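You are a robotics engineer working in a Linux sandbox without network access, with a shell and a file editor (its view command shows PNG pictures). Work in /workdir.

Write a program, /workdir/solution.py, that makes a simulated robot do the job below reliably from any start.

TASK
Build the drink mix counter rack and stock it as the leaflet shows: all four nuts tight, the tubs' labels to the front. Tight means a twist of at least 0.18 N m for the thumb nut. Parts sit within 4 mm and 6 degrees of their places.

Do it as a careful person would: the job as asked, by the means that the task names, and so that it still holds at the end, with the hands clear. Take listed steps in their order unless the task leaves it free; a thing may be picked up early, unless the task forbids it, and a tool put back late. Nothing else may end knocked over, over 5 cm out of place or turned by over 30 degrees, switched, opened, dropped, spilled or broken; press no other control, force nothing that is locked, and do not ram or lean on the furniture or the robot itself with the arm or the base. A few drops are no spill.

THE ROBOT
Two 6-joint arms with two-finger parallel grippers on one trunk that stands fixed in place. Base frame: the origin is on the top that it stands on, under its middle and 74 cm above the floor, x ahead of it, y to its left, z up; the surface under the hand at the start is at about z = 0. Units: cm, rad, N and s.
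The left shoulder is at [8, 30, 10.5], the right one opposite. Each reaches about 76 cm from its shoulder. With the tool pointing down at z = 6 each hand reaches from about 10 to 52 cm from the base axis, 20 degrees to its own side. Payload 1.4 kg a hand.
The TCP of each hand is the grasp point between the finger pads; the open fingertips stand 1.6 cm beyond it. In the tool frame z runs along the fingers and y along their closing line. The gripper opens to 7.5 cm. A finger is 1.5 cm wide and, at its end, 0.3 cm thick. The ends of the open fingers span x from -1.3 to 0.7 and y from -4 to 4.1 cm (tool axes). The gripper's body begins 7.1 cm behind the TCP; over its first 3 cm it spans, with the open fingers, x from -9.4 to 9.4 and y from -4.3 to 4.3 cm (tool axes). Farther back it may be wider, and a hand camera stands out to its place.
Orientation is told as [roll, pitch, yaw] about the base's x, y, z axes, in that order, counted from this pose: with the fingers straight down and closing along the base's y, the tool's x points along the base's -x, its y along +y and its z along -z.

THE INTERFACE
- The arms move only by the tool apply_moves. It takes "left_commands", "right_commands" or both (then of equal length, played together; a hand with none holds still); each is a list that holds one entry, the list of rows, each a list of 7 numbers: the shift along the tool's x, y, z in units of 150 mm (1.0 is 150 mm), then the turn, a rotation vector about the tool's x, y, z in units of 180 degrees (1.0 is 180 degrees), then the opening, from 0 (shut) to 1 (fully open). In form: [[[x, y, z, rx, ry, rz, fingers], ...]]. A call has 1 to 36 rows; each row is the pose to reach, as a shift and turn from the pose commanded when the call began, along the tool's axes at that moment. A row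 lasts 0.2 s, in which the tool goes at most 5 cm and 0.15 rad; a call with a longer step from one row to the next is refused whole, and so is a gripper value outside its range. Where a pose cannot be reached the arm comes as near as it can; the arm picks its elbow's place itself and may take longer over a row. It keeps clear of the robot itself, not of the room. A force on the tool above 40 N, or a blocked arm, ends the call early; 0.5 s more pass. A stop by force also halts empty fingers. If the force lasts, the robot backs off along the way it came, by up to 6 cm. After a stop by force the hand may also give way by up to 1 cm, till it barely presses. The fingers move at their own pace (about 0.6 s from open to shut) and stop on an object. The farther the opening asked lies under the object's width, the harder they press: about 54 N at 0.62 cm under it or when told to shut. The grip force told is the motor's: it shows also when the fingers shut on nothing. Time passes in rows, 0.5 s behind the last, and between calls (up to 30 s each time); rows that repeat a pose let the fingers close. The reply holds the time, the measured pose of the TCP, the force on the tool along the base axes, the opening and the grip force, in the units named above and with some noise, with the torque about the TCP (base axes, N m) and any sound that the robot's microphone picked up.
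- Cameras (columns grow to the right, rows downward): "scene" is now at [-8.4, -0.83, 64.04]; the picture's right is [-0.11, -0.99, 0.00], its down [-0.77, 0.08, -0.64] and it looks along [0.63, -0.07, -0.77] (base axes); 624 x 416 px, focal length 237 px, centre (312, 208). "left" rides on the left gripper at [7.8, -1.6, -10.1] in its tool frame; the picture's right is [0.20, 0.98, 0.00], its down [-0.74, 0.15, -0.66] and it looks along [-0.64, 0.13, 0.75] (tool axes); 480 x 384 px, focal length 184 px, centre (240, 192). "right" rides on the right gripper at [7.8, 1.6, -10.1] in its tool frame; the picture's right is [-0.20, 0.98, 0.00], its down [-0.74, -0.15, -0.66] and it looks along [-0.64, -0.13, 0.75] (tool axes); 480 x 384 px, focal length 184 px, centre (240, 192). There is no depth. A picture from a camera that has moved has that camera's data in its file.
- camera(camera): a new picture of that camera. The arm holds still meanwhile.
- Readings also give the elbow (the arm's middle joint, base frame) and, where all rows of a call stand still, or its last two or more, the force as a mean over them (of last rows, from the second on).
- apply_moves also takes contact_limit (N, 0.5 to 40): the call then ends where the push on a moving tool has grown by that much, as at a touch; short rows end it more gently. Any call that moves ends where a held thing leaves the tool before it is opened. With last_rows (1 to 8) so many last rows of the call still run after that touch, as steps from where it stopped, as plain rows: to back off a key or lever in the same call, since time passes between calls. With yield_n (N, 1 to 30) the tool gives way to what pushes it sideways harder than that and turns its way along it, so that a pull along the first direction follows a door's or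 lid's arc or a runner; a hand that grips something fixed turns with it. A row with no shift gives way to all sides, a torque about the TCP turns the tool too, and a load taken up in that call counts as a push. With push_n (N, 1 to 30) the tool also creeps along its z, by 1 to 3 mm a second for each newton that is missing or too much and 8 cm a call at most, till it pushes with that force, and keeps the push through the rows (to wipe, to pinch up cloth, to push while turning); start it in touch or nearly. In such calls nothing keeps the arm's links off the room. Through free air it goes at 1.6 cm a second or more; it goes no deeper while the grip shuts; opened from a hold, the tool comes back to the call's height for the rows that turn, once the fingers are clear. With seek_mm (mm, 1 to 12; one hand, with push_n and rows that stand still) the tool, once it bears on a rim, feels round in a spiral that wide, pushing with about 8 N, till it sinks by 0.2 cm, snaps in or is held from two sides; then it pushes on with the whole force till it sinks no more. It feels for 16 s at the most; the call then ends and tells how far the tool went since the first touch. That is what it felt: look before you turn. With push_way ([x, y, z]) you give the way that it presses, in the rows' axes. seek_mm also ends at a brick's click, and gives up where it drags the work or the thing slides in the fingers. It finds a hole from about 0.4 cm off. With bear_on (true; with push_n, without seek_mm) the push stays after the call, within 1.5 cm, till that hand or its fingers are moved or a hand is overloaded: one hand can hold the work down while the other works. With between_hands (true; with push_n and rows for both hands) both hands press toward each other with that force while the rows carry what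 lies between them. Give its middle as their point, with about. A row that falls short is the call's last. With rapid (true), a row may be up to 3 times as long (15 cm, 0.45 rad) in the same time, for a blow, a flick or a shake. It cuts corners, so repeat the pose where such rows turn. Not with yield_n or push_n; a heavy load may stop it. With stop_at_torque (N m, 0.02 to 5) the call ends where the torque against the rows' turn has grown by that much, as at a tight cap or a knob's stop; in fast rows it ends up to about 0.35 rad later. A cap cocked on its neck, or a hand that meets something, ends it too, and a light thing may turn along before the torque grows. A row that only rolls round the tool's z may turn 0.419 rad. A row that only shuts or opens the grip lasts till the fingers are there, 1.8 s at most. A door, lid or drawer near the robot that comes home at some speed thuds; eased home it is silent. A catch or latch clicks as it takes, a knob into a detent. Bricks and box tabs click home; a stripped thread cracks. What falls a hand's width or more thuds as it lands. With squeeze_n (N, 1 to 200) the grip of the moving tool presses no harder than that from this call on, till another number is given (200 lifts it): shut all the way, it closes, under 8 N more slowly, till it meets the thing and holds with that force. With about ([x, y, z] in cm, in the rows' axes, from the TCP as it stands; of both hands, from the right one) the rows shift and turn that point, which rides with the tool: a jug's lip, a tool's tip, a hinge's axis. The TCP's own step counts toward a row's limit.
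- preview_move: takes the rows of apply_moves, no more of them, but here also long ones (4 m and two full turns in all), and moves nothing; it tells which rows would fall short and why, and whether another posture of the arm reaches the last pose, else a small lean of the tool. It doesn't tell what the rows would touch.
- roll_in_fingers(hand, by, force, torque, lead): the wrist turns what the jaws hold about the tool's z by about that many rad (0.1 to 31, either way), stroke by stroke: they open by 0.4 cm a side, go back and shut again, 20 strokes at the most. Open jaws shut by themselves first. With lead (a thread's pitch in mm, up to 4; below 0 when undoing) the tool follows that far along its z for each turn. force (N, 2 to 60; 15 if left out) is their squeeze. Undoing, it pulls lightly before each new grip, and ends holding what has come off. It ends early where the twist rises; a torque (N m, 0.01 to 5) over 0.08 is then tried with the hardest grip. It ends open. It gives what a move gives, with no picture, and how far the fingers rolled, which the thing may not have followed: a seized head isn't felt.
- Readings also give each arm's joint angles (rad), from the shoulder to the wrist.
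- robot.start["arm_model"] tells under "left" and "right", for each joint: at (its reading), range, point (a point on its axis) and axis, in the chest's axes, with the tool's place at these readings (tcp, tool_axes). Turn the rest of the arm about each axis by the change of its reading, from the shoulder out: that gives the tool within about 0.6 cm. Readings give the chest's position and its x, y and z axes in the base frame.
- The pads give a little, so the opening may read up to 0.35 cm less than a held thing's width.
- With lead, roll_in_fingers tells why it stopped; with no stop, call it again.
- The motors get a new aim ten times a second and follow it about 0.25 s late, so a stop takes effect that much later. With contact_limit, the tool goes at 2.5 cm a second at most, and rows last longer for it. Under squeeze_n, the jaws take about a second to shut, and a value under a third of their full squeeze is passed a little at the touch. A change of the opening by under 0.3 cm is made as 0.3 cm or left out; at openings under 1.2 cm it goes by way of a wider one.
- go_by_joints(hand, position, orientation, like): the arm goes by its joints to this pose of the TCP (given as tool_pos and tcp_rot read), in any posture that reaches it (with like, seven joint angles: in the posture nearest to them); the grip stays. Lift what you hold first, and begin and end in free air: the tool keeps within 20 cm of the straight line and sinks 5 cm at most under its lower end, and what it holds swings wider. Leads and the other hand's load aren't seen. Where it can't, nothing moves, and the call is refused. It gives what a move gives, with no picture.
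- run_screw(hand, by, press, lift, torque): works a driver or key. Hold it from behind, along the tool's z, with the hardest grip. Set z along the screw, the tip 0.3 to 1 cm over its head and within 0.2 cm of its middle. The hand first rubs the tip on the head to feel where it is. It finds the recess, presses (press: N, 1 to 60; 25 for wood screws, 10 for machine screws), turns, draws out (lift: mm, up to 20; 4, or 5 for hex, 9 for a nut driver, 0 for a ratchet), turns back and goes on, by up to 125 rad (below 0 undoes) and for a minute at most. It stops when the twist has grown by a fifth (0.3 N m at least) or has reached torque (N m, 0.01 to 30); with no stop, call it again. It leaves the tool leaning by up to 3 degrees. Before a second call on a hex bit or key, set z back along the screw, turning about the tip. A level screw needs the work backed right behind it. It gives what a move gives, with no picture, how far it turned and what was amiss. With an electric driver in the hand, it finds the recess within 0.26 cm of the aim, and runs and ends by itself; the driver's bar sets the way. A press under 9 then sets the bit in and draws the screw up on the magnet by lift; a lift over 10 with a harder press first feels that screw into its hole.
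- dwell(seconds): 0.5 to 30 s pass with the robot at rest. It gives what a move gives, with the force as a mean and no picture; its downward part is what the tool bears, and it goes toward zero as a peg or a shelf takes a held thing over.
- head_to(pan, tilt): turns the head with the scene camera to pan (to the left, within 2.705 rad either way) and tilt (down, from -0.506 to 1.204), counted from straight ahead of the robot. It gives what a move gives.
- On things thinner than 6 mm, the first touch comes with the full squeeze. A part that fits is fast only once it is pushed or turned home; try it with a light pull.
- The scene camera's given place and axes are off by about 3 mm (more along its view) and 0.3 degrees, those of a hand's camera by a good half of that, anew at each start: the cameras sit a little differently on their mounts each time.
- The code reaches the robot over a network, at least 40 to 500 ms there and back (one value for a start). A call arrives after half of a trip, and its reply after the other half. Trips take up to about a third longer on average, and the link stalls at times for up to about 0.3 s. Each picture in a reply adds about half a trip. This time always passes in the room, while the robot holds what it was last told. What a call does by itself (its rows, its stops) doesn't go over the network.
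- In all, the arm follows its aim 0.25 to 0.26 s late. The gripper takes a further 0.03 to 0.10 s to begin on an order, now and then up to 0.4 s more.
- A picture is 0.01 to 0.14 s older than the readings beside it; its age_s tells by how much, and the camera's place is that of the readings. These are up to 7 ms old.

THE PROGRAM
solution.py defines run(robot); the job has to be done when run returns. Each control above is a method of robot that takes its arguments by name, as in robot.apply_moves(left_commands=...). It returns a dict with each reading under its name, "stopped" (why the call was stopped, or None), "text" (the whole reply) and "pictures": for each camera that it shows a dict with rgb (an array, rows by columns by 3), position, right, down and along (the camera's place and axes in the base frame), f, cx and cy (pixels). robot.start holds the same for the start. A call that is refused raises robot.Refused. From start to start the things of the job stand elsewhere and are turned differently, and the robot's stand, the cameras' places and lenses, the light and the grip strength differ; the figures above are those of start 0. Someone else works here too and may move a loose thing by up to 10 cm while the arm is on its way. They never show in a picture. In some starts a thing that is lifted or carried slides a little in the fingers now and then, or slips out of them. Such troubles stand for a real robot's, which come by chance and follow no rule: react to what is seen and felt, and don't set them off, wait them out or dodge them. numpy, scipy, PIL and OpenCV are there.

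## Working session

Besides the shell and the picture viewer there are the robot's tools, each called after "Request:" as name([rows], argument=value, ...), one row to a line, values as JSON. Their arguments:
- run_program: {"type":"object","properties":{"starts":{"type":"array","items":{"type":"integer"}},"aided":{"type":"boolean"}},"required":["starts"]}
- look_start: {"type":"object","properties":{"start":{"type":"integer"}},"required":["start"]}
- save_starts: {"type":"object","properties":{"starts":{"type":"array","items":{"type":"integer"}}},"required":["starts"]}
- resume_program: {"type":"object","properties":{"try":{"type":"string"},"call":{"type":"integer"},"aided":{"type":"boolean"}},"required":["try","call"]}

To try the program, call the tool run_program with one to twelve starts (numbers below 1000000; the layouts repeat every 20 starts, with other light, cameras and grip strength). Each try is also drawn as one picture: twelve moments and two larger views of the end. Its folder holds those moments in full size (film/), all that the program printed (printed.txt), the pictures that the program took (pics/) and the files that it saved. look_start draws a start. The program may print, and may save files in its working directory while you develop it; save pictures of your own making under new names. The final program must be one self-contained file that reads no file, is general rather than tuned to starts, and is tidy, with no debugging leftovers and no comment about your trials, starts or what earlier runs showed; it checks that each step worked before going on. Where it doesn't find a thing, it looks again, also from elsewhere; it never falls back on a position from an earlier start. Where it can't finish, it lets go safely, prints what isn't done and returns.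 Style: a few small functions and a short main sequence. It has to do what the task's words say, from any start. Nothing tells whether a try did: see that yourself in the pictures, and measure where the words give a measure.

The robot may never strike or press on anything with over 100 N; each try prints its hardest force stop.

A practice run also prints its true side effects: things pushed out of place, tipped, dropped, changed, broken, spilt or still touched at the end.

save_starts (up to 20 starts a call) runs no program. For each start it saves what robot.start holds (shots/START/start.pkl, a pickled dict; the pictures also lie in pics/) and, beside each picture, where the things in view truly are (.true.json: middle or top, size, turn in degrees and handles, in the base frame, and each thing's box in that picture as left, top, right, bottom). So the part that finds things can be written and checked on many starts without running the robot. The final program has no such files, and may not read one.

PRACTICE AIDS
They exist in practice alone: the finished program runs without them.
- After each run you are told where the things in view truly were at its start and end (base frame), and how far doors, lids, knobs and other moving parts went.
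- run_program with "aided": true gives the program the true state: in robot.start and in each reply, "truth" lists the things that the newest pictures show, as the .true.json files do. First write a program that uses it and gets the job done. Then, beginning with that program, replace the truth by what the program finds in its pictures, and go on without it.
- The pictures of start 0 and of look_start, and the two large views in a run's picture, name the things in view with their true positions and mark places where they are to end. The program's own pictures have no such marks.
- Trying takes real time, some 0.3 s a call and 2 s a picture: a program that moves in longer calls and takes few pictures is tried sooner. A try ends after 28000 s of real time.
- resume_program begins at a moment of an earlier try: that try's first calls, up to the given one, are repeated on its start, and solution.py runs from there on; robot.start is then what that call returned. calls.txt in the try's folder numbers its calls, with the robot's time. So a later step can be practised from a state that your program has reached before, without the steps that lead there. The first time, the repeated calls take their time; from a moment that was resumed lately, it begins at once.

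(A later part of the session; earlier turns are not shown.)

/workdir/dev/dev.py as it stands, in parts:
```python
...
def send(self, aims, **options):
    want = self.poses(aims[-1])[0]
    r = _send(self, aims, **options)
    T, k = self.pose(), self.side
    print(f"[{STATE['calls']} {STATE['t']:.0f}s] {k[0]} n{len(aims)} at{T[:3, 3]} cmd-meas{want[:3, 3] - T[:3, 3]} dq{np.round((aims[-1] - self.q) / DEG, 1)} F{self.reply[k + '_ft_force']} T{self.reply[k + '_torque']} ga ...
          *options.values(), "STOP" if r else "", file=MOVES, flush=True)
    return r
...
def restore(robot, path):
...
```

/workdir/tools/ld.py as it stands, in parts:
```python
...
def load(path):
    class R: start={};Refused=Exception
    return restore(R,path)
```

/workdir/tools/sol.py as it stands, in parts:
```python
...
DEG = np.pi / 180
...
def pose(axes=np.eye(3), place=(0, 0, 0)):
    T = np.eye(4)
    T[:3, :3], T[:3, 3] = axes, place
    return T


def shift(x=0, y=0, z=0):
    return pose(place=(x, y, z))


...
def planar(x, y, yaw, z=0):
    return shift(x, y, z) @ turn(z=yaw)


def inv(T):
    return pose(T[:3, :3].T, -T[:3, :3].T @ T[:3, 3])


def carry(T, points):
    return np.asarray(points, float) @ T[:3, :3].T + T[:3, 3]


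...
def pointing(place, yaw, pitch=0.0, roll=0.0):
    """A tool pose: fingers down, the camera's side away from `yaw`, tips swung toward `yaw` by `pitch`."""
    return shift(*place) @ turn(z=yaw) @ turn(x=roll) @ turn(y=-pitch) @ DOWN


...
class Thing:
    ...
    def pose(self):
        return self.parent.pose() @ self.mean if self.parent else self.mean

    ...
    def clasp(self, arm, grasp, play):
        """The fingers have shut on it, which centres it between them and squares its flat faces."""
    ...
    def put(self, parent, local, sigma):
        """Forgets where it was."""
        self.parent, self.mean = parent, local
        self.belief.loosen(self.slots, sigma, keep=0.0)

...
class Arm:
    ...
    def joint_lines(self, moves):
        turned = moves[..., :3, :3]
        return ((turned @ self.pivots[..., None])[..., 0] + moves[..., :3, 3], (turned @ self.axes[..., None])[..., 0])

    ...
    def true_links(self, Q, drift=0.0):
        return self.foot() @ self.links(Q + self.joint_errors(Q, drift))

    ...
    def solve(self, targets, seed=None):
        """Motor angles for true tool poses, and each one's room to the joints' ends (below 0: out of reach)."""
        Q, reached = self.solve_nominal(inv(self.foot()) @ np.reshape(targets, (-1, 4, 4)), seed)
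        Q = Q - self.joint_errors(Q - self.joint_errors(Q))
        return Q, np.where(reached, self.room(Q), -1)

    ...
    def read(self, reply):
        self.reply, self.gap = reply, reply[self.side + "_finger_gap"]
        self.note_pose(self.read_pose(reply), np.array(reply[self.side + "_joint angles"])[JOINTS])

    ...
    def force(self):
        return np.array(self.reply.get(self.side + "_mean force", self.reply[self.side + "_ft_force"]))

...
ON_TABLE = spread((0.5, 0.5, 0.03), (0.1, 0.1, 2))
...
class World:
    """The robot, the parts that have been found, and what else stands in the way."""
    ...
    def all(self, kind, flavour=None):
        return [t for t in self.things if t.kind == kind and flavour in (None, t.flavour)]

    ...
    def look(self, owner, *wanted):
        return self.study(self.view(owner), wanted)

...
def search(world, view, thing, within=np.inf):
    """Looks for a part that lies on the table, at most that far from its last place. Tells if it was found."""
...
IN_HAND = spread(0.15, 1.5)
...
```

```bash
cd /workdir; cat src/g_steps.py dev/dev.py dev/x2.py dev/x3.py tools/build.sh tools/ld.py; ls runs runs/011_start100 | head -80
```

```text
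# ---------------------------------------------------------------- the steps

def look_around(world):
    """Swings the arms aside, finds the parts and calibrates both arms by them."""
    for arm in world.arms:
        arm.slide(arm.ahead(arm.bearing(arm.pose()[:3, 3]), 24, 22, 32 * DEG), 3)
        arm.travel(arm.solve([arm.ahead(arm.sign * 80 * DEG, 24, 24, 36 * DEG), arm.parked()])[0], 3.8)
    missing = survey(world, expect_parts(world))
    base, holder = world.all("base")[0], world.all("holder")[0]
    if base.lost or holder.lost:
        raise Trouble("the base or the frames are not to be found")
    if Colours(world, world.view(world.head)).front_shows(base) < 0:
        base.put(None, base.pose() @ turn(z=np.pi), ON_TABLE)
    world.fence()
    for arm in world.arms:
        calibrate(world, arm)
    if missing and sweep(world, missing):
        raise Trouble("not all parts are to be found")


def stud_top(side, level):
    """In the base's frame."""
    y, z = STEPS[level]
    return np.array([side * SPAN, CHANNEL_Y + y, PLATE + z + STUD])


def nut_room(arm, places):
    """The room left in the arm's joints with a nut upright over these stud tops."""
    return arm.solve([pointing(place + [0, 0, 2.6], arm.bearing(place)) for place in places])[1]


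def base_gaps(world, ways, without):
    """How near the base comes to anything at these (x, y, yaw)."""
    points = SHAPES["base"].middles[SHAPES["base"].middles[:, 2] < 1.2][::2]
    balls = np.array([carry(planar(*way), points) for way in ways])
    return world.gaps(np.pad(balls, ((0, 0), (0, 0), (0, 1))), without)


def choose_site(world, base):
    """Where the rack faces the robot, stands free, and has each stud and channel within a hand's reach."""
    sites = grid(np.arange(15, 28, 1.5), np.arange(-21, 22, 1.5), np.array([-100, -90, -80]) * DEG)
    poses, nuts, shelves = np.array([planar(*site) for site in sites]), world.all("nut"), world.all("shelf")
    studs = np.concatenate([carry(T, [stud_top(side, level) for side in (-1, 1) for level in STEPS]) for T in poses])
    room = np.max([nut_room(arm, studs) for arm in world.arms], axis=0).reshape(-1, 4).min(1)
    for side in (-1, 1):
        tools = poses @ shift(side * SPAN, 0, 3) @ touching((0, 0, 10), 1.4, 90, 30)
        room = np.minimum(room, world.left.solve(tools)[1])
    fixed, loose = base_gaps(world, sites, [base, *nuts, *shelves]), base_gaps(world, sites, [base, *nuts])
    merit = (np.minimum(room / DEG, 6) + np.minimum(fixed, 3) + 2 * np.clip(loose, 0, 2)
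             - 0.1 * abs(sites[:, 0] - 21) - 6 * abs(sites[:, 2] + np.pi / 2))
    merit[(room < 1.5 * DEG) | (fixed < 1)] = -np.inf
    if merit.max() == -np.inf:
        raise Trouble("there is no room to build the rack")
    return sites[merit.argmax()]


def base_way(world, base, site):
    """Poses along a free way for sliding the base; nuts, and if need be shelves and tubs, are to be cleared off it."""
    start, weights = np.r_[base.place()[:2], site[2] + wrap(yaw_of(base.pose()) - site[2])], np.array([1, 1, 14])
    nodes = np.linspace(start, site, 500) + RANDOM.normal(size=(500, 3)) * [4, 5, 0.25]
    for kinds, margin in itertools.product((["nut"], ["nut", "shelf"], ["nut", "shelf", "tub"]), (1.8, 1.0)):
        without = [t for t in world.things if t.kind in kinds or t is base]
        if base_gaps(world, [site], without)[0] > 0.8:
            corners = find_way(start, site, nodes, weights, lambda ways: base_gaps(world, ways, without), margin)
            if corners is not None:
                return np.array([planar(*way) for a, b in zip(corners, corners[1:])
                                 for way in np.linspace(a, b, int(norm((b - a) * weights)) + 2)[1:]])
    raise Trouble("there is no free way for the base")


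def clear_way(world, base, way):
    """Sets aside what lies in the base's way. Nuts go to the arm that will need them."""
    swept = np.concatenate([carry(T, base.shape.points) for T in [*way[::2], way[-1]]])
    near_site = KDTree(carry(way[-1], base.shape.points)[:, :2])

    def in_way(thing):
        points = carry(thing.pose(), thing.shape.points)[:, :2]
        beside_rack = thing.kind == "nut" and near_site.query(points)[0].min() < 2.5
        return beside_rack or KDTree(swept[:, :2]).query(points)[0].min() < (1.5 if thing.kind == "nut" else 0.8)

    loose = [t for t in world.things if t.kind in ("nut", "shelf", "tub") and not t.lost]
    for thing in sorted(filter(in_way, loose), key=lambda t: t.place()[1]):
        ready = sum(nearer_arm(world, t.place()) is world.right and not in_way(t) for t in world.all("nut"))
        needed = sum(carry(way[-1], stud_top(side, level))[1] < 3 for side in (-1, 1) for level in STEPS)
        for user in world.arms[::-1] if thing.kind != "nut" or ready < needed else world.arms:
            spots = free_spots(world, thing, user, swept)
            plan = best_plan(world, thing, spots) if spots else [-np.inf] * 4
            if plan[0] > -np.inf:
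                break
        move_on_table(world, thing, plan)


def drag(world, base, way):
    """Slides the base along as much of the way as one grip on a channel allows."""
    options = []
    for arm, (grasp, cost) in itertools.product(world.arms, grasps("base")):
        taking = ease(world, arm, base, base.pose() @ grasp)[0]
        if taking > -np.inf:
            Q, room = arm.solve(np.r_[[base.pose()], way] @ grasp)
            good = (room[1:] > 0.06) & (abs(np.diff(Q, axis=0)).max(1) < 0.4)
            good &= world.clearance(arm, Q[1:], GRIPS["base"][0] + RELEASE, [base], bare=True) > 0.8
            count = np.argmin(np.r_[good, False])
            options.append((count + taking - cost, count, arm, grasp))
    _, count, arm, grasp = max(options, key=lambda option: option[0], default=(0, 0, None, None))
    if count < min(3, len(way)):
        raise Trouble("neither hand can slide the base on")
    take(world, arm, base, grasp)
    height = shift(z=arm.pose()[2, 3] - (base.pose() @ grasp)[2, 3])
    stopped = arm.follow(arm.along(height @ way[:count] @ grasp))
    let_go(world, arm, base, None, ON_TABLE)
    base.put(None, planar(*base.place()[:2], yaw_of(base.pose())), ON_TABLE * 1.5)
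    if not shows(world, arm, base):
        find_again(world, base)
    if stopped:
        raise Trouble(f"the base did not slide freely: {stopped}")


def set_base(world):
    base = world.all("base")[0]
    site = choose_site(world, base)
    for _ in range(8):
        if norm(base.place()[:2] - site[:2]) < 0.8 and abs(wrap(yaw_of(base.pose()) - site[2])) < 4 * DEG:
            base.placed = True
            return
        way = base_way(world, base, site)
        clear_way(world, base, way)
        drag(world, base, way)
    raise Trouble("the base does not get to its place")


# ================================================================ DEV
import time, pickle, os
KINDS = {"counter rack base": "base", "side frame": "frame", "header sign": "sign", "small shelf": "shelf",
         "thumb nut": "nut", "lemon drink mix tub": "tub", "orange drink mix tub": "tub", "frame holder": "holder"}
np.set_printoptions(precision=2, suppress=True, linewidth=170)


def truth_list(truth):
    out = []
    for e in truth:
        k = KINDS.get(e["name"])
        if k:
            c = np.array(e["centre"], float)
            T = planar(c[0], c[1], e["yaw"] * DEG, c[2] - e["size"][2] / 2)
            out.append((k, e["name"].split()[0] if k == "tub" else None, T, e))
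    return out


def overlay(view, seen, name, scale=2, gamma=0.7):
    im = cv2.resize((255 * (view.rgb[:, :, ::-1] / 255.) ** gamma).astype(np.uint8), None, fx=scale, fy=scale, interpolation=cv2.INTER_CUBIC)
    for t, s in seen.items():
        s.update()
        col = (0, 255, 0) if s.fits else (0, 0, 255)
        for p, d in zip(s.pixels, s.tangents):
            a, b = ((p + 0.5 + k * d * 0.6) * scale - 0.5 for k in (-1, 1))
            cv2.line(im, tuple(np.rint(a * 16).astype(int)), tuple(np.rint(b * 16).astype(int)), col, 1, cv2.LINE_AA, 4)
    cs, _ = cv2.findContours(np.uint8(~view.free), cv2.RETR_LIST, cv2.CHAIN_APPROX_SIMPLE)
    cv2.polylines(im, [c * scale for c in cs], True, (255, 0, 255), 1)
    cv2.imwrite(name, im)
    return im


import sys, types, traceback
_mod = sys.modules.setdefault("soldev", types.ModuleType("soldev"))
for _c in (World, Belief, Thing, Head, Arm, Lens, Shape):
    _c.__module__ = "soldev"; setattr(_mod, _c.__name__, _c)
LOG = open("dev.txt", "w") if os.path.basename(os.getcwd())[:1].isdigit() else open(os.devnull, "w")
STATE = dict(calls=0, pics=0, world=None, t=0, truth=None)


def log(*a):
    print(f"[{STATE['calls']} {STATE['t']:.0f}s]", *a, file=LOG, flush=True)


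class Spy:
    def __init__(self, robot):
        self._r, self.start, self.Refused = robot, robot.start, robot.Refused

    def __getattr__(self, name):
        if name.startswith("_"): raise AttributeError(name)
        def call(**k):
            r = getattr(self._r, name)(**k)
            STATE["calls"] += 1
            STATE["t"] = r.get("t", STATE["t"])
            if r.get("truth"): STATE["truth"] = r["truth"]
            side = "left" if "left_commands" in k or k.get("hand") == "left" else "right"
            opts = {a: b for a, b in k.items() if "commands" not in a}
            if r.get("stopped") or name == "roll_in_fingers" or "push_n" in k or "sound" in r.get("text", "").lower():
                log("  CALL", name, opts, r.get("stopped"), r.get(side + "_ft_force"), r.get(side + "_torque"), r.get(side + "_finger_gap"),
                    {a: b for a, b in r.items() if not a.startswith(("left", "right", "chest", "head", "truth", "text", "pictures", "stopped", "taken")) and a != "t"})
            return r
        return call


def errors(world, things):
    """Estimate minus truth, against the base where there is one."""
    if not STATE["truth"]: return ""
    TL, out = truth_list(STATE["truth"]), []
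    for t in things:
        c = [(norm(np.array(e["centre"]) - carry(t.pose(), (0, 0, e["size"][2] / 2))), i) for i, (k, fl, T, e) in enumerate(TL) if k == t.kind]
        if c:
            e = TL[min(c)[1]][3]
            d = carry(t.pose(), (0, 0, e["size"][2] / 2)) - e["centre"]
            out.append(f"{t.kind}{d} y{wrap(yaw_of(t.pose()) - e['yaw'] * DEG) / DEG:.0f} t{lean_of(t.pose()) / DEG:.1f}/{e.get('tilt')}")
    return " ".join(out)


_study = World.study
def study(self, view, wanted=()):
    c0 = view.owner.camera_pose()
    seen = _study(self, view, wanted)
    e = to_twist(inv(c0) @ view.owner.camera_pose())
    STATE["pics"] += 1
    overlay(view, seen, f"o{STATE['pics']:03d}.jpg")
    tot = sum(s.count for s in seen.values()) or 1
    log(f"  o{STATE['pics']} {view.owner.side} d{norm(e[:3]):.2f},{norm(e[3:]) / DEG:.2f} fit {sum(s.count for s in seen.values() if s.fits)}/{tot}",
        " ".join(f"{t.kind}:{seen[t].count}:{seen[t].quality:.2f}" for t in seen if t in wanted or not seen[t].fits and seen[t].count > 45),
        errors(self, [*wanted, *self.all("base")]) if wanted else "")
    return seen
World.study = study


MOVES = open("moves.txt", "w") if LOG.name == "dev.txt" else LOG
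_send = Arm.send
def send(self, aims, **options):
    want = self.poses(aims[-1])[0]
    r = _send(self, aims, **options)
    T, k = self.pose(), self.side
    print(f"[{STATE['calls']} {STATE['t']:.0f}s] {k[0]} n{len(aims)} at{T[:3, 3]} cmd-meas{want[:3, 3] - T[:3, 3]} dq{np.round((aims[-1] - self.q) / DEG, 1)} F{self.reply[k + '_ft_force']} T{self.reply[k + '_torque']} gap{self.gap} {self.reply[k + '_grip_force']}",
          *options.values(), "STOP" if r else "", file=MOVES, flush=True)
    return r
Arm.send = send


def traced(name):
    f = globals()[name]
    def g(*a, **k):
        log(name, *[x.side if isinstance(x, Arm) else f"{x}@{x.place()}" if isinstance(x, Thing) else x for x in a if isinstance(x, (Arm, Thing, str, int))])
        try:
            r = f(*a, **k)
        except Trouble as e:
            log("  TROUBLE in", name, e); raise
        if isinstance(r, np.ndarray) and r.size < 7 or isinstance(r, (bool, float)): log("  ->", r)
        return r
    globals()[name] = g


def checkpoint(world, name):
    robot = world.robot
    for o in (world, *world.arms): o.robot = None
    pickle.dump((world, STATE, robot.start["head pan, tilt"]), open(f"state_{name}.pkl", "wb"))
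    for o in (world, *world.arms): o.robot = robot
    log("CHECKPOINT", name); print("checkpoint", name, STATE["calls"], STATE["t"])


def restore(robot, path):
    world, state, pan = pickle.load(open(path, "rb"))
    STATE.update(state)
    spy = Spy(robot); spy.start = {**robot.start, "head pan, tilt": pan}
    for o in (world, *world.arms): o.robot = spy
    for t in world.things: t.shape = SHAPES[t.kind]
    if "t" in robot.start and "left_tool_pos" in robot.start:
        for a in world.arms:
            lead = a.lead; a.read(robot.start); a.lead = lead
    return world


for _n in "take let_go move_on_table find_again search drag choose_site calibrate sweep carry_over seat".split():
    if _n in globals(): traced(_n)
def run(robot):
    w = World(Spy(robot))
    try:
        look_around(w); checkpoint(w, 'look')
        set_base(w); checkpoint(w, 'base')
    except Exception:
        traceback.print_exc(file=sys.stdout); checkpoint(w, 'fail')
def run(robot):
    w = restore(robot, '/workdir/runs/010_start100/state_fail.pkl')
    base = w.all('base')[0]; base.missing = False; base.put(None, planar(30.38, -19.06, -87 * DEG), ON_TABLE)
    a = w.right; a.opening = 0; a.lead *= 0
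    w.look(a, base)
    g = inv(base.pose()) @ a.pose(); print('grasp', g, a.gap)
    base.clasp(a, g, IN_HAND)
    B0 = base.pose(); B1 = planar(19.5, 1.5, -np.pi / 2)
    for k in range(1, 9):
        r = a.slide(between(B0, B1, k / 8) @ g, 1.0)
        base.loosen(spread(.5, 3)); w.look(a, base)
        print(k, to_twist(base.mean @ g) / ([1] * 3 + [DEG] * 3), a.gap, r)
        if r: break
#!/bin/bash
# build.sh [dev files...] -> solution.py
cd /workdir
cat src/[a-z]_*.py "$@" > solution.py
cp solution.py tools/sol.py
import sys,pickle,time,glob
exec(open('/workdir/tools/sol.py').read())
def load(path):
    class R: start={};Refused=Exception
    return restore(R,path)
runs:
002_start1
003_start0
004_start0
005_start0
005_start20
005_start40
005_start60
006_start0
007_start0
008_start100
008_start101
008_start102
008_start103
008_start104
008_start105
008_start106
008_start108
008_start110
008_start113
008_start115
008_start119
009_start100
010_start100
011_start100

runs/011_start100:
calls.txt
dev.txt
film
film.png
moves.txt
o041.jpg
o042.jpg
o043.jpg
o044.jpg
o045.jpg
o046.jpg
o047.jpg
pics
printed.txt
solution.py
```

```bash
cd /workdir; cat runs/011_start100/moves.txt | cut -c1-260; cat runs/011_start100/dev.txt | cut -c1-260
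```

```text
[133 271s] r n3 at[29.52 -8.05  2.85] cmd-meas[-1.15  2.41 -0.04] dq[ 2.8  0.6 -0.7 -1.  -2.7  2.9] F[-0.5, -13.7, 1.6] T[1.11, -0.08, -0.06] gap2.12 53.8 
[135 274s] r n6 at[29.09 -7.17  2.92] cmd-meas[-1.93  4.24 -0.14] dq[ 2.2  0.6 -0.5 -3.6 -9.8  2.8] F[7.9, -17.4, 2.7] T[0.54, 0.14, 0.22] gap2.29 53.7 
[137 276s] r n8 at[27.69 -4.43  3.02] cmd-meas[-1.84  4.05 -0.25] dq[ 1.6  0.4  0.1 -4.8 -9.8  2.4] F[11.7, -20.6, 5.5] T[0.09, -0.25, 0.58] gap2.3 54.2 
[139 279s] r n7 at[26.09 -0.88  3.23] cmd-meas[-1.59  3.1  -0.46] dq[ 0.2  0.   1.3 -5.5 -9.6  1.1] F[7.6, -22.3, -4.5] T[0.52, -0.24, 0.63] gap2.25 53.8 
[141 282s] r n6 at[25.27  1.88  3.39] cmd-meas[-2.1   2.92 -0.64] dq[ 0.5  0.2  1.6 -5.4 -9.9  0.8] F[6.7, -21.0, 7.2] T[-0.15, -0.08, 0.65] gap2.21 53.9 
[143 285s] r n6 at[23.99  4.78  3.62] cmd-meas[-2.14  2.57 -0.88] dq[ 1.   1.4  0.5 -3.7 -7.8  2.4] F[1.2, 0.8, 2.3] T[-0.08, 0.02, 0.21] gap2.12 54.5 STOP
[132 296s]   o41 right d0.01,0.05 fit 286/333 holder:47:0.04 base:137:0.64 base[-0.11  0.14  0.  ] y-0 t0.0/0 base[-0.11  0.14  0.  ] y-0 t0.0/0
[134 271s]   o42 right d0.00,0.00 fit 143/363 tub:48:0.17 tub:48:0.17 tub:48:0.17 base:143:0.62 base[-0.26  0.5  -0.01] y0 t0.9/0 base[-0.26  0.5  -0.01] y0 t0.9/0
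[136 274s]   o43 right d0.00,0.00 fit 173/364 tub:49:0.29 tub:49:0.24 tub:49:0.27 base:173:0.63 base[-0.32  0.81  0.02] y0 t1.5/0 base[-0.32  0.81  0.02] y0 t1.5/0
[138 276s]   o44 right d0.00,0.00 fit 181/535 holder:47:0.00 shelf:98:0.23 tub:59:0.17 tub:59:0.17 tub:59:0.17 base:181:0.64 base[-0.28  1.04 -0.15] y0 t2.2/0 base[-0.28  1.04 -0.15] y0 t2.2/0
[140 279s]   o45 right d0.00,0.00 fit 181/544 holder:64:0.08 shelf:92:0.22 tub:59:0.19 tub:58:0.17 tub:59:0.17 base:181:0.66 base[-0.26  1.01 -0.1 ] y0 t2.3/0 base[-0.26  1.01 -0.1 ] y0 t2.3/0
[142 282s]   o46 right d0.00,0.00 fit 178/523 holder:59:0.07 shelf:89:0.37 tub:59:0.15 tub:59:0.17 tub:59:0.17 base:178:0.63 base[-0.24  0.99 -0.05] y-1 t2.4/0 base[-0.24  0.99 -0.05] y-1 t2.4/0
[143 285s]   CALL apply_moves {} stopped in row 6 (right hand): the arm was blocked; the commanded pose is now the measured one [1.2, 0.8, 2.3] [-0.08, 0.02, 0.21] 2.12 {'stops so far': 1}
[144 285s]   o47 right d0.00,0.00 fit 167/431 shelf:66:0.58 base:167:0.67 base[-0.09  0.24  0.09] y-0 t0.9/0 base[-0.09  0.24  0.09] y-0 t0.9/0
```

```bash
cd /workdir; cat > dev/x3.py <<'EOF'
def run(robot):
    w = restore(robot, '/workdir/runs/010_start100/state_fail.pkl')
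    base = w.all('base')[0]; base.missing = False; base.put(None, planar(30.38, -19.06, -87 * DEG), ON_TABLE)
    a = w.right; a.opening = 0; a.lead *= 0
    w.look(a, base)
    g = inv(base.pose()) @ a.pose(); print('grasp', g, a.gap)
    base.clasp(a, g, IN_HAND)
    T0 = a.pose(); q0 = a.q.copy()
    for z in (0.4, 0.8, 1.2, 1.6, 2.0, 2.5, 3, 2.5, 2.0, 1.6, 1.2, 0.8, 0.4, 0):
        Q, room = a.solve([shift(z=z) @ T0], q0)
        r = a.send([(a.q + a.lead + Q[0]) / 2, Q[0]])
        print(z, a.pose()[:3, 3] - T0[:3, 3], a.force(), a.reply['right_torque'], a.gap, r)
        if r: break
EOF
tools/build.sh dev/dev.py dev/x3.py; tail -15 runs/010_start100/calls.txt | cut -c1-200; head -3 runs/011_start100/calls.txt | cut -c1-200
```

```text
117 260.5 s apply_moves
118 260.9 s camera
119 262.8 s apply_moves
120 263.1 s camera
121 264.4 s apply_moves
122 265.4 s apply_moves
123 267.8 s apply_moves
124 269.0 s apply_moves
125 275.6 s apply_moves
126 276.8 s apply_moves
127 278.8 s apply_moves
128 279.0 s camera
129 288.5 s apply_moves
130 296.2 s apply_moves
131 296.5 s camera
1 1.9 s apply_moves
2 6.6 s apply_moves
3 8.6 s apply_moves
```

Request:
resume_program(try="010_start100", call=126, aided=true)

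```text
start 100: the program ran to its end; ended at 294 s after 15 calls; force stops 0; side effects: none; picture: runs/012_start100/film.png
truly, at the start (base frame, cm): counter rack base middle [30.5, -19.2, 1.3], turned -87.0 degrees; side frame middle [42.7, 11.4, 10.7], turned -98.0 degrees; side frame middle [42.0, 6.2, 10.7], turned -98.0 degrees; header sign middle [43.4, 16.5, 4.6], turned -8.0 degrees; small shelf middle [33.6, -38.0, 0.9], turned 0.0 degrees; orange drink mix tub middle [45.5, -4.6, 3.1], turned -54.0 degrees; orange drink mix tub middle [49.0, -29.0, 3.1], turned -50.0 degrees; orange drink mix tub middle [50.5, -36.5, 3.1], turned -105.0 degrees; small shelf middle [31.1, -46.7, 0.9], turned 4.0 degrees; lemon drink mix tub middle [48.9, -13.2, 3.1], turned -133.0 degrees; lemon drink mix tub middle [49.7, -20.4, 3.1], turned -77.0 degrees; lemon drink mix tub middle [49.5, -49.1, 3.1], turned 76.0 degrees; thumb nut middle [17.5, 16.0, 0.8], turned -64.0 degrees; thumb nut middle [26.5, 8.9, 0.8], turned -77.0 degrees; thumb nut middle [18.0, 2.3, 0.8], turned -60.0 degrees; thumb nut middle [28.7, -2.2, 0.8], turned -77.0 degrees
truly, at the end (base frame, cm): counter rack base middle [27.2, -13.5, 1.3], turned -78.0 degrees; side frame middle [44.4, 18.2, 10.7], turned -137.0 degrees; side frame middle [40.7, 14.6, 10.7], turned -137.0 degrees; header sign middle [48.2, 21.7, 4.6], turned -47.0 degrees; small shelf middle [33.6, -38.0, 0.9], turned 0.0 degrees; orange drink mix tub middle [45.5, -4.6, 3.1], turned -54.0 degrees; orange drink mix tub middle [49.0, -29.0, 3.1], turned -50.0 degrees; orange drink mix tub middle [50.5, -36.5, 3.1], turned -105.0 degrees; small shelf middle [31.1, -46.7, 0.9], turned 4.0 degrees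; lemon drink mix tub middle [48.9, -13.2, 3.1], turned -133.0 degrees; lemon drink mix tub middle [49.7, -20.4, 3.1], turned -77.0 degrees; lemon drink mix tub middle [49.5, -49.1, 3.1], turned 76.0 degrees; thumb nut middle [34.5, 32.7, 0.8], turned -63.0 degrees; thumb nut middle [24.3, 25.9, 0.8], turned -83.0 degrees; thumb nut middle [13.9, -44.0, 0.8], turned -60.0 degrees; thumb nut middle [8.0, -48.0, 0.8], turned -77.0 degrees
grasp [[ -0.03  -1.     0.01 -31.44]
 [ -1.     0.03   0.01  -9.7 ]
 [ -0.01  -0.01  -1.     2.85]
 [  0.     0.     0.     1.  ]] 2.81
0.4 [-0.05 -0.12  0.05] [-1.  0. -1.] [0.02, -0.02, -0.01] 0.0 None
0.8 [-0.07 -0.19  0.27] [-0.2 -1.5 -0.7] [-0.02, 0.01, 0.03] 0.0 None
1.2 [-0.01 -0.06  0.85] [ 0.3 -0.1  0.2] [0.03, 0.01, -0.01] 0.0 None
1.6 [-0.03 -0.11  1.18] [-1.9 -4.7 -2.6] [0.08, 0.01, 0.01] 0.0 None
2.0 [-0.03 -0.14  1.45] [-1.2 -1.1 -1. ] [0.04, 0.0, 0.01] 0.0 None
2.5 [-0.06 -0.22  1.81] [-0.5 -1.6 -0.9] [0.04, -0.02, -0.01] 0.0 None
3 [-0.04 -0.15  2.38] [ 0.2 -1.  -1.3] [0.04, -0.03, 0.0] 0.0 None
2.5 [ 0.05 -0.04  2.14] [0.5 2.5 0.4] [-0.02, 0.02, -0.01] 0.0 None
2.0 [ 0.01 -0.02  1.83] [0.9 2.7 0.4] [-0.01, -0.01, -0.02] 0.0 None
1.6 [ 0.03 -0.02  1.28] [1.2 2.9 1.7] [-0.06, 0.02, 0.03] 0.0 None
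1.2 [ 0.01 -0.06  1.01] [-0.2  1.5  0.6] [-0.02, 0.03, 0.02] 0.0 None
0.8 [ 0.06 -0.01  0.79] [ 0.4  0.6 -0.4] [0.0, 0.0, -0.02] 0.0 None
0.4 [0.06 0.04 0.51] [0.1 2.8 1.4] [-0.01, 0.03, -0.01] 0.0 None
0 [0.07 0.04 0.19] [0.8 2.3 0.8] [-0.07, -0.01, 0.03] 0.0 None
```

```bash
cd /workdir; tail -22 runs/011_start100/calls.txt | tr '\n' ';'; echo; tail -22 runs/010_start100/dev.txt | cut -c1-250
```

```text
116 253.9 s apply_moves;117 260.5 s apply_moves;118 260.9 s camera;119 262.8 s apply_moves;120 263.1 s camera;121 264.4 s apply_moves;122 265.4 s apply_moves;123 267.8 s apply_moves;124 269.0 s apply_moves;125 269.3 s camera;126 271.0 s apply_moves;127 271.3 s camera;128 273.6 s apply_moves;129 273.8 s camera;130 276.5 s apply_moves;131 276.8 s camera;132 279.4 s apply_moves;133 279.6 s camera;134 282.0 s apply_moves;135 282.2 s camera;136 285.1 s apply_moves;137 285.3 s camera;
[100 227s]   o33 left d0.03,0.10 fit 182/182 nut:52:0.98 nut[-0.23  0.04 -0.02] y64 t0.0/0 base[-0.14  0.07  0.01] y0 t0.2/0
[105 234s] carry_over left nut@[17.27 16.04  0.03]
[107 236s]   o34 left d0.03,0.19 fit 160/160 nut:30:1.00 nut[-0.27  0.15  0.05] y64 t0.2/0 base[-0.13  0.07  0.01] y0 t0.2/0
[109 239s]   o35 left d0.00,0.00 fit 30/180 holder:51:0.14 nut:53:0.92 nut:30:0.87 nut[-0.26  0.34  0.01] y64 t0.6/1 base[-0.13  0.07  0.01] y0 t0.2/0
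[111 243s]   CALL apply_moves {'contact_limit': 6.0} stopped in row 4 (left hand): the force on the tool changed by as much as was asked; the commanded pose now lies on the row's line, as far along as the tool got [-0.7, -1.0, -0.5] [0.04, 0.05, -0.0
[111 243s] let_go left nut@[34.17 32.93  2.25]
[114 246s]   o36 left d0.04,0.19 fit 53/277 holder:59:0.15 nut:53:0.96 nut:53:0.91 nut[-0.24  0.31  0.04] y63 t0.0/0 base[-0.12  0.14  0.01] y0 t0.2/0
[114 246s] drag base@[ 30.38 -19.06   0.01]
[114 246s] take right base@[ 30.38 -19.06   0.01]
[118 260s]   o37 right d0.01,0.04 fit 606/811 holder:95:0.04 frame:51:0.24 base:241:0.67 base[-0.12  0.14  0.01] y0 t0.2/0 base[-0.12  0.14  0.01] y0 t0.2/0
[120 263s]   o38 right d0.01,0.07 fit 440/546 holder:68:0.06 base:203:0.66 base[-0.12  0.14  0.01] y0 t0.2/0 base[-0.12  0.14  0.01] y0 t0.2/0
[125 276s]   CALL apply_moves {} stopped in row 26 (right hand): the held thing left the tool; the commanded pose is now the measured one [-0.3, 1.4, 1.0] [-0.03, -0.01, -0.02] 0.0 {}
[125 276s] let_go right base@[19.56  1.04  0.03]
[128 279s]   o39 right d0.05,0.08 fit 273/497 holder:51:0.18 base:161:0.02 base[-7.65 14.56 -0.  ] y-11 t0.0/0 base[-7.65 14.56 -0.  ] y-11 t0.0/0
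[128 279s] search base@[19.55  1.06  0.  ] 13
[128 279s]   -> False
[128 279s] find_again base@[19.55  1.06  0.  ]
[131 296s]   o40 left d0.01,0.15 fit 530/1003 holder:213:0.16 frame:103:0.24 sign:114:0.33 
[131 296s] search base@[19.55  1.06  0.  ] 16
[131 296s]   -> True
[131 296s]   TROUBLE in drag the base did not slide freely: stopped in row 26 (right hand): the held thing left the tool; the commanded pose is now the measured one
[131 296s] CHECKPOINT fail
```

Request:
resume_program(try="010_start100", call=124, aided=true)

```text
start 100: the program ran to its end; ended at 286 s after 15 calls; force stops 0; side effects: cr base is still touched; picture: runs/013_start100/film.png
truly, at the start (base frame, cm): counter rack base middle [30.5, -19.2, 1.3], turned -87.0 degrees; side frame middle [42.7, 11.4, 10.7], turned -98.0 degrees; side frame middle [42.0, 6.2, 10.7], turned -98.0 degrees; header sign middle [43.4, 16.5, 4.6], turned -8.0 degrees; small shelf middle [33.6, -38.0, 0.9], turned 0.0 degrees; orange drink mix tub middle [45.5, -4.6, 3.1], turned -54.0 degrees; orange drink mix tub middle [49.0, -29.0, 3.1], turned -50.0 degrees; orange drink mix tub middle [50.5, -36.5, 3.1], turned -105.0 degrees; small shelf middle [31.1, -46.7, 0.9], turned 4.0 degrees; lemon drink mix tub middle [48.9, -13.2, 3.1], turned -133.0 degrees; lemon drink mix tub middle [49.7, -20.4, 3.1], turned -77.0 degrees; lemon drink mix tub middle [49.5, -49.1, 3.1], turned 76.0 degrees; thumb nut middle [17.5, 16.0, 0.8], turned -64.0 degrees; thumb nut middle [26.5, 8.9, 0.8], turned -77.0 degrees; thumb nut middle [18.0, 2.3, 0.8], turned -60.0 degrees; thumb nut middle [28.7, -2.2, 0.8], turned -77.0 degrees
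truly, at the end (base frame, cm): counter rack base middle [30.5, -19.2, 1.3], turned -87.0 degrees; side frame middle [44.4, 18.2, 10.7], turned -137.0 degrees; side frame middle [40.7, 14.6, 10.7], turned -137.0 degrees; header sign middle [48.2, 21.7, 4.6], turned -47.0 degrees; small shelf middle [33.6, -38.0, 0.9], turned 0.0 degrees; orange drink mix tub middle [45.5, -4.6, 3.1], turned -54.0 degrees; orange drink mix tub middle [49.0, -29.0, 3.1], turned -50.0 degrees; orange drink mix tub middle [50.5, -36.5, 3.1], turned -105.0 degrees; small shelf middle [31.1, -46.7, 0.9], turned 4.0 degrees; lemon drink mix tub middle [48.9, -13.2, 3.1], turned -133.0 degrees; lemon drink mix tub middle [49.7, -20.4, 3.1], turned -77.0 degrees; lemon drink mix tub middle [49.5, -49.1, 3.1], turned 76.0 degrees; thumb nut middle [13.9, -44.0, 0.8], turned -60.0 degrees; thumb nut middle [8.0, -48.0, 0.8], turned -77.0 degrees; frame holder middle [44.4, 18.2, 1.3], turned -137.0 degrees; counter rack leaflet middle [63.1, -16.0, 14.2], turned -89.0 degrees
grasp [[ -0.    -1.     0.   -10.66]
 [ -1.     0.    -0.    -0.06]
 [  0.    -0.    -1.     2.91]
 [  0.     0.     0.     1.  ]] 2.07
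0.4 [-0.08 -0.05  0.02] [-3.9 -2.1 -0.7] [0.19, -0.36, -0.11] 2.07 None
0.8 [-0.13 -0.07  0.06] [-4.  -1.1 -3. ] [0.18, -0.22, -0.1] 2.07 None
1.2 [-0.14 -0.09  0.07] [-2.7 -2.5 -5.5] [0.43, -0.17, -0.06] 2.07 None
1.6 [-0.17 -0.07  0.09] [-5.9 -2.2 -8.7] [0.48, -0.36, -0.13] 2.07 None
2.0 [-0.14 -0.07  0.14] [ -5.9  -4.  -11.4] [0.62, -0.29, -0.1] 2.07 None
2.5 [-0.14 -0.07  0.17] [ -6.1  -4.7 -14.3] [0.78, -0.32, -0.15] 2.07 None
3 [-0.13 -0.06  0.2 ] [ -6.6  -3.7 -16. ] [0.85, -0.34, -0.17] 2.07 None
2.5 [-0.15 -0.05  0.19] [ -2.4  -0.9 -11.6] [0.67, -0.34, -0.15] 2.07 None
2.0 [-0.14 -0.06  0.15] [ -4.2  -3.1 -10.2] [0.62, -0.38, -0.17] 2.07 None
1.6 [-0.13 -0.07  0.12] [-1.7 -0.8 -5.9] [0.26, -0.19, -0.1] 2.07 None
1.2 [-0.12 -0.06  0.11] [-1.4 -0.8 -4.3] [0.19, -0.24, -0.08] 2.07 None
0.8 [-0.06 -0.01  0.07] [ 0.5  0.6 -1.4] [0.02, 0.07, 0.01] 2.07 None
0.4 [-0.03  0.02  0.04] [0.5 1.3 2.5] [-0.12, 0.01, 0.0] 2.07 None
0 [-0.03  0.01  0.01] [1.2 1.1 3.4] [0.08, -0.17, -0.01] 2.07 None
```

```bash
cd /workdir; cat > tools/t7.py <<'EOF'
exec(open('/workdir/tools/ld.py').read())
import re
w=load('/workdir/runs/010_start100/state_fail.pkl'); a=w.right
rows=[]
for f in ('013',):
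  for l in open(glob.glob(f'/workdir/runs/{f}_*/moves.txt')[0]):
    g=lambda k: np.array([float(x) for x in re.search(k+r'\[([^\]]*)\]',l).group(1).replace(',',' ').split()])
    at,dq,F,T=g(' at'),g('dq'),g(' F'),g(' T')
    q=a.solve([pointing(at,3*DEG)])[0][0]
    pts,ax=a.joint_lines(a.true_links(q)); pts,ax=pts[0],ax[0]
    tau=-(np.cross(ax,(at-pts)/100)@F+ax@T)
    print(dq,tau,tau/(dq*DEG+1e-9))
EOF
python3 tools/t7.py; python3 - <<'EOF'
import json,glob
d=json.load(open(sorted(glob.glob('/workdir/shots/0/pics/*scene.true.json'))[0]))
print(str(d)[:900])
EOF
```

```text
[-0.  -0.2 -0.7  0.7  0.  -0.1] [-0.24 -0.12 -1.16 -0.62  0.04 -0.03] [-2.43e+08  3.56e+01  9.46e+01 -5.10e+01  3.58e+07  1.54e+01]
[-0.  -0.4 -1.2  1.4  0.  -0. ] [-0.51 -0.85 -1.56 -0.53  0.2  -0.06] [-5.07e+08  1.22e+02  7.44e+01 -2.16e+01  1.97e+08 -6.10e+07]
[-0.1 -0.6 -1.9  2.2  0.  -0.1] [ 0.03 -1.45 -1.9  -0.28  0.04  0.04] [     -18.59      138.22       57.32       -7.38 43907163.99      -24.95]
[ 0.  -1.1 -2.2  2.8  0.1 -0.1] [-0.65 -2.35 -3.11 -0.55  0.25 -0.05] [-6.52e+08  1.22e+02  8.11e+01 -1.12e+01  1.45e+02  2.70e+01]
[-0.1 -1.3 -2.7  3.5  0.1 -0.1] [-0.29 -3.17 -3.99 -0.69  0.1   0.06] [166.23 139.83  84.7  -11.23  58.61 -35.52]
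[-0.  -1.9 -3.2  4.2  0.  -0.2] [-0.14 -3.92 -4.65 -0.6   0.06  0.04] [-1.36e+08  1.18e+02  8.32e+01 -8.20e+00  6.46e+07 -1.21e+01]
[-0.  -2.2 -3.8  5.1  0.1 -0.2] [-0.45 -4.33 -4.85 -0.43  0.25 -0.02] [-4.50e+08  1.13e+02  7.32e+01 -4.80e+00  1.41e+02  6.53e+00]
[ 0.  -1.9 -3.   4.   0.1 -0.2] [-0.19 -2.82 -2.45  0.51  0.15 -0.12] [-1.92e+08  8.49e+01  4.68e+01  7.32e+00  8.54e+01  3.32e+01]
[-0.  -1.7 -2.2  3.   0.  -0.3] [-0.06 -2.62 -3.07 -0.21  0.02 -0.04] [-57170922.56        88.37        79.9         -3.92  19318586.03         8.33]
[-0.1 -1.5 -1.6  2.2  0.  -0.2] [-0.1  -1.51 -1.47  0.08  0.01 -0.07] [     57.35      57.81      52.78       2.13 6738213.31      19.71]
[ 0.  -1.3 -1.   1.3  0.  -0.2] [-0.05 -1.04 -1.08  0.08 -0.07 -0.05] [-51383541.64        45.98        61.82         3.39 -69368167.89        13.78]
[ 0.  -1.1 -0.4  0.7  0.  -0.2] [-0.04 -0.39 -0.08  0.19  0.05 -0.02] [-43919803.8         20.17        11.03        15.65  50146747.42         4.35]
[ 0.  -0.8  0.1  0.   0.  -0.2] [-0.18  0.73  0.81  0.12  0.09 -0.06] [-1.77e+08 -5.22e+01  4.65e+02  1.15e+08  9.39e+07  1.60e+01]
[-0.  -0.5  0.6 -0.7  0.  -0.3] [ 0.03  1.28  1.4   0.45  0.06 -0.06] [33945395.36     -146.93      133.27      -36.85 64086484.61       10.61]
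{'time_s': 0.0, 'things': [{'name': 'counter rack base', 'centre': [30.5, -19.2, 1.3], 'size': [25.0, 19.5, 2.6], 'yaw': -87.0, 'tilt': 0, 'foot_top_z': [0.0, 2.6], 'box': [311, 207, 405, 272]}, {'name': 'side frame', 'centre': [42.7, 11.4, 10.7], 'size': [1.2, 17.0, 19.4], 'yaw': -98.0, 'tilt': 0, 'foot_top_z': [1.0, 20.4], 'box': [249, 151, 264, 236]}, {'name': 'side frame', 'centre': [42.0, 6.2, 10.7], 'size': [1.2, 17.0, 19.4], 'yaw': -98.0, 'tilt': 0, 'foot_top_z': [1.0, 20.4], 'box': [267, 152, 278, 236]}, {'name': 'header sign', 'centre': [43.4, 16.5, 4.6], 'size': [25.0, 0.4, 7.2], 'yaw': -8.0, 'tilt': 0, 'foot_top_z': [1.0, 8.2], 'box': [227, 173, 250, 244]}, {'name': 'small shelf', 'centre': [33.6, -38.0, 0.9], 'size': [25.0, 5.6, 1.8], 'yaw': 0.0, 'tilt': 0, 'foot_top_z': [0.0, 1.8], 'box': [389, 196, 423, 260]}, {'name': 'orange drink mix tub', 'centre': [45.5, -4.6, 3.1], 's
```

```bash
cd /workdir; cat > tools/t7.py <<'EOF'
exec(open('/workdir/tools/ld.py').read())
import re
w=load('/workdir/runs/010_start100/state_fail.pkl'); a=w.right
rows=[]
for f,n in (('013',99),('011',1)):
  for l in list(open(glob.glob(f'/workdir/runs/{f}_*/moves.txt')[0]))[:n]:
    g=lambda k: np.array([float(x) for x in re.search(k+r'\[([^\]]*)\]',l).group(1).replace(',',' ').split()])
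    at,dq,F,T=g(' at'),g('dq'),g(' F'),g(' T')
    q=a.solve([pointing(at,3*DEG)])[0][0]
    pts,ax=a.joint_lines(a.true_links(q)); pts,ax=pts[0],ax[0]
    print(dq,-(np.cross(ax,(at-pts)/100)@F),-ax@T)
print(pts,ax,q/DEG)
EOF
python3 tools/t7.py; cat runs/013_start100/moves.txt | cut -c1-150 | head -8
```

```text
[-0.  -0.2 -0.7  0.7  0.  -0.1] [-0.36 -0.52 -1.55 -1.02  0.11  0.08] [ 0.11  0.4   0.4   0.4  -0.07 -0.11]
[-0.  -0.4 -1.2  1.4  0.  -0. ] [-0.61 -1.14 -1.84 -0.81  0.19  0.04] [ 0.1   0.28  0.28  0.28  0.01 -0.1 ]
[-0.1 -0.6 -1.9  2.2  0.  -0.1] [-0.04 -1.85 -2.3  -0.68 -0.19  0.1 ] [ 0.07  0.4   0.4   0.4   0.23 -0.06]
[ 0.  -1.1 -2.2  2.8  0.1 -0.1] [-0.79 -2.92 -3.69 -1.13  0.1   0.08] [ 0.14  0.58  0.58  0.58  0.15 -0.13]
[-0.1 -1.3 -2.7  3.5  0.1 -0.1] [-0.4  -3.78 -4.6  -1.3  -0.2   0.16] [ 0.11  0.61  0.61  0.61  0.31 -0.1 ]
[-0.  -1.9 -3.2  4.2  0.  -0.2] [-0.3  -4.66 -5.38 -1.33 -0.35  0.19] [ 0.16  0.73  0.73  0.73  0.41 -0.15]
[-0.  -2.2 -3.8  5.1  0.1 -0.2] [-0.64 -5.12 -5.65 -1.22 -0.21  0.15] [ 0.19  0.79  0.79  0.79  0.46 -0.17]
[ 0.  -1.9 -3.   4.   0.1 -0.2] [-0.35 -3.5  -3.13 -0.17 -0.17  0.03] [ 0.16  0.68  0.68  0.68  0.31 -0.15]
[-0.  -1.7 -2.2  3.   0.  -0.3] [-0.24 -3.3  -3.75 -0.89 -0.23  0.13] [ 0.18  0.68  0.68  0.68  0.25 -0.17]
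[-0.1 -1.5 -1.6  2.2  0.  -0.2] [-0.21 -1.82 -1.78 -0.23 -0.08  0.03] [ 0.1   0.31  0.31  0.31  0.09 -0.1 ]
[ 0.  -1.3 -1.   1.3  0.  -0.2] [-0.14 -1.35 -1.38 -0.23 -0.07  0.03] [ 0.08  0.31  0.31  0.31  0.   -0.08]
[ 0.  -1.1 -0.4  0.7  0.  -0.2] [-0.03 -0.34 -0.03  0.23 -0.01 -0.03] [-0.01 -0.04 -0.04 -0.04  0.06  0.01]
[ 0.  -0.8  0.1  0.   0.  -0.2] [-0.17  0.81  0.89  0.2   0.18 -0.06] [-0.   -0.08 -0.08 -0.08 -0.09 -0.  ]
[-0.  -0.5  0.6 -0.7  0.  -0.3] [ 0.02  1.1   1.21  0.27  0.11 -0.05] [ 0.01  0.18  0.18  0.18 -0.04 -0.01]
[ 2.8  0.6 -0.7 -1.  -2.7  2.9] [ 2.93 -0.25 -2.63 -2.21 -1.68  0.6 ] [ 0.08  0.76  0.76  0.76  0.81 -0.06]
[[  7.3  -29.56   6.3 ]
 [  8.78 -28.29  10.42]
 [ 15.32 -22.59  35.36]
 [ 33.86  -7.74  26.88]
 [ 36.99  -5.34  19.48]
 [ 33.91  -7.82  15.95]] [[-0.02  0.    1.  ]
 [-0.63  0.78 -0.01]
 [-0.63  0.78 -0.01]
 [-0.63  0.78 -0.01]
 [-0.78 -0.63  0.  ]
 [-0.   -0.   -1.  ]] [ 38.99  19.22 103.65  54.37  89.12  40.84]
[133 271s] r n2 at[29.68 -8.46  2.93] cmd-meas[0.08 0.05 0.38] dq[-0.  -0.2 -0.7  0.7  0.  -0.1] F[-3.9, -2.1, -0.7] T[0.19, -0.36, -0.11] gap2.07 53.
[134 272s] r n2 at[29.63 -8.49  2.97] cmd-meas[0.13 0.07 0.74] dq[-0.  -0.4 -1.2  1.4  0.  -0. ] F[-4.0, -1.1, -3.0] T[0.18, -0.22, -0.1] gap2.07 53.6
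[135 273s] r n2 at[29.62 -8.5   2.98] cmd-meas[0.14 0.08 1.13] dq[-0.1 -0.6 -1.9  2.2  0.  -0.1] F[-2.7, -2.5, -5.5] T[0.43, -0.17, -0.06] gap2.07 53.
[136 275s] r n2 at[29.59 -8.48  3.  ] cmd-meas[0.17 0.07 1.51] dq[ 0.  -1.1 -2.2  2.8  0.1 -0.1] F[-5.9, -2.2, -8.7] T[0.48, -0.36, -0.13] gap2.07 54.
[137 276s] r n2 at[29.62 -8.48  3.05] cmd-meas[0.14 0.07 1.86] dq[-0.1 -1.3 -2.7  3.5  0.1 -0.1] F[-5.9, -4.0, -11.4] T[0.62, -0.29, -0.1] gap2.07 54.
[138 277s] r n2 at[29.62 -8.48  3.08] cmd-meas[0.14 0.07 2.33] dq[-0.  -1.9 -3.2  4.2  0.  -0.2] F[-6.1, -4.7, -14.3] T[0.78, -0.32, -0.15] gap2.07 54
[139 278s] r n2 at[29.62 -8.47  3.11] cmd-meas[0.13 0.06 2.8 ] dq[-0.  -2.2 -3.8  5.1  0.1 -0.2] F[-6.6, -3.7, -16.0] T[0.85, -0.34, -0.17] gap2.07 54
[140 279s] r n2 at[29.61 -8.47  3.1 ] cmd-meas[0.15 0.05 2.31] dq[ 0.  -1.9 -3.   4.   0.1 -0.2] F[-2.4, -0.9, -11.6] T[0.67, -0.34, -0.15] gap2.07 54
```

```bash
cd /workdir; cat > tools/t8.py <<'EOF'
exec(open('/workdir/tools/ld.py').read())
s=pickle.load(open('/workdir/shots/0/start.pkl','rb'))
class R: start=s
w=World(R); a=w.right
print(a.pivots, a.axes, a.tool, carry(inv(a.tool),a.pivots), a.mount, sep='\n')
EOF
python3 tools/t8.py; ls runs/013_start100 runs/013_start100/film; python3 -c "
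from PIL import Image
print(Image.open('/workdir/runs/013_start100/film.png').size)
import glob
for f in sorted(glob.glob('/workdir/runs/013_start100/film/*')): print(f, Image.open(f).size if f.endswith(('png','jpg')) else '')"
```

```text
[[  5.99 -30.01   6.41]
 [  7.99 -29.99  10.5 ]
 [ 19.66 -29.9   34.19]
 [ 44.82 -29.71  35.95]
 [ 48.58 -29.68  28.45]
 [ 44.54 -29.7   25.02]]
[[ 0.    0.    1.  ]
 [-0.01  1.    0.  ]
 [-0.01  1.    0.  ]
 [-0.01  1.    0.  ]
 [-1.   -0.01  0.03]
 [-0.03  0.   -1.  ]]
[[ -1.     0.    -0.03  39.81]
 [  0.     1.     0.   -29.64]
 [  0.03   0.    -1.    12.04]
 [  0.     0.     0.     1.  ]]
[[ 33.66  -0.56   6.48]
 [ 31.77  -0.51   2.34]
 [ 20.7   -0.29 -21.63]
 [ -4.4    0.03 -24.03]
 [ -8.35   0.05 -16.63]
 [ -4.4    0.   -13.1 ]]
[[ -0.2   -0.74  -0.64   7.75]
 [  0.98  -0.15  -0.13   1.58]
 [  0.    -0.66   0.75 -10.17]
 [  0.     0.     0.     1.  ]]
runs/013_start100:
calls.txt
dev.txt
film
film.png
moves.txt
o041.jpg
pics
printed.txt
solution.py

runs/013_start100/film:
00_268s.png
01_268s.png
02_268s.png
03_283s.png
04_283s.png
05_283s.png
06_283s.png
07_283s.png
08_283s.png
09_286s.png
10_286s.png
11_286s.png
(1280, 1000)
/workdir/runs/013_start100/film/00_268s.png (640, 400)
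/workdir/runs/013_start100/film/01_268s.png (640, 400)
/workdir/runs/013_start100/film/02_268s.png (640, 400)
/workdir/runs/013_start100/film/03_283s.png (640, 400)
/workdir/runs/013_start100/film/04_283s.png (640, 400)
/workdir/runs/013_start100/film/05_283s.png (640, 400)
/workdir/runs/013_start100/film/06_283s.png (640, 400)
/workdir/runs/013_start100/film/07_283s.png (640, 400)
/workdir/runs/013_start100/film/08_283s.png (640, 400)
/workdir/runs/013_start100/film/09_286s.png (640, 400)
/workdir/runs/013_start100/film/10_286s.png (640, 400)
/workdir/runs/013_start100/film/11_286s.png (640, 400)
```

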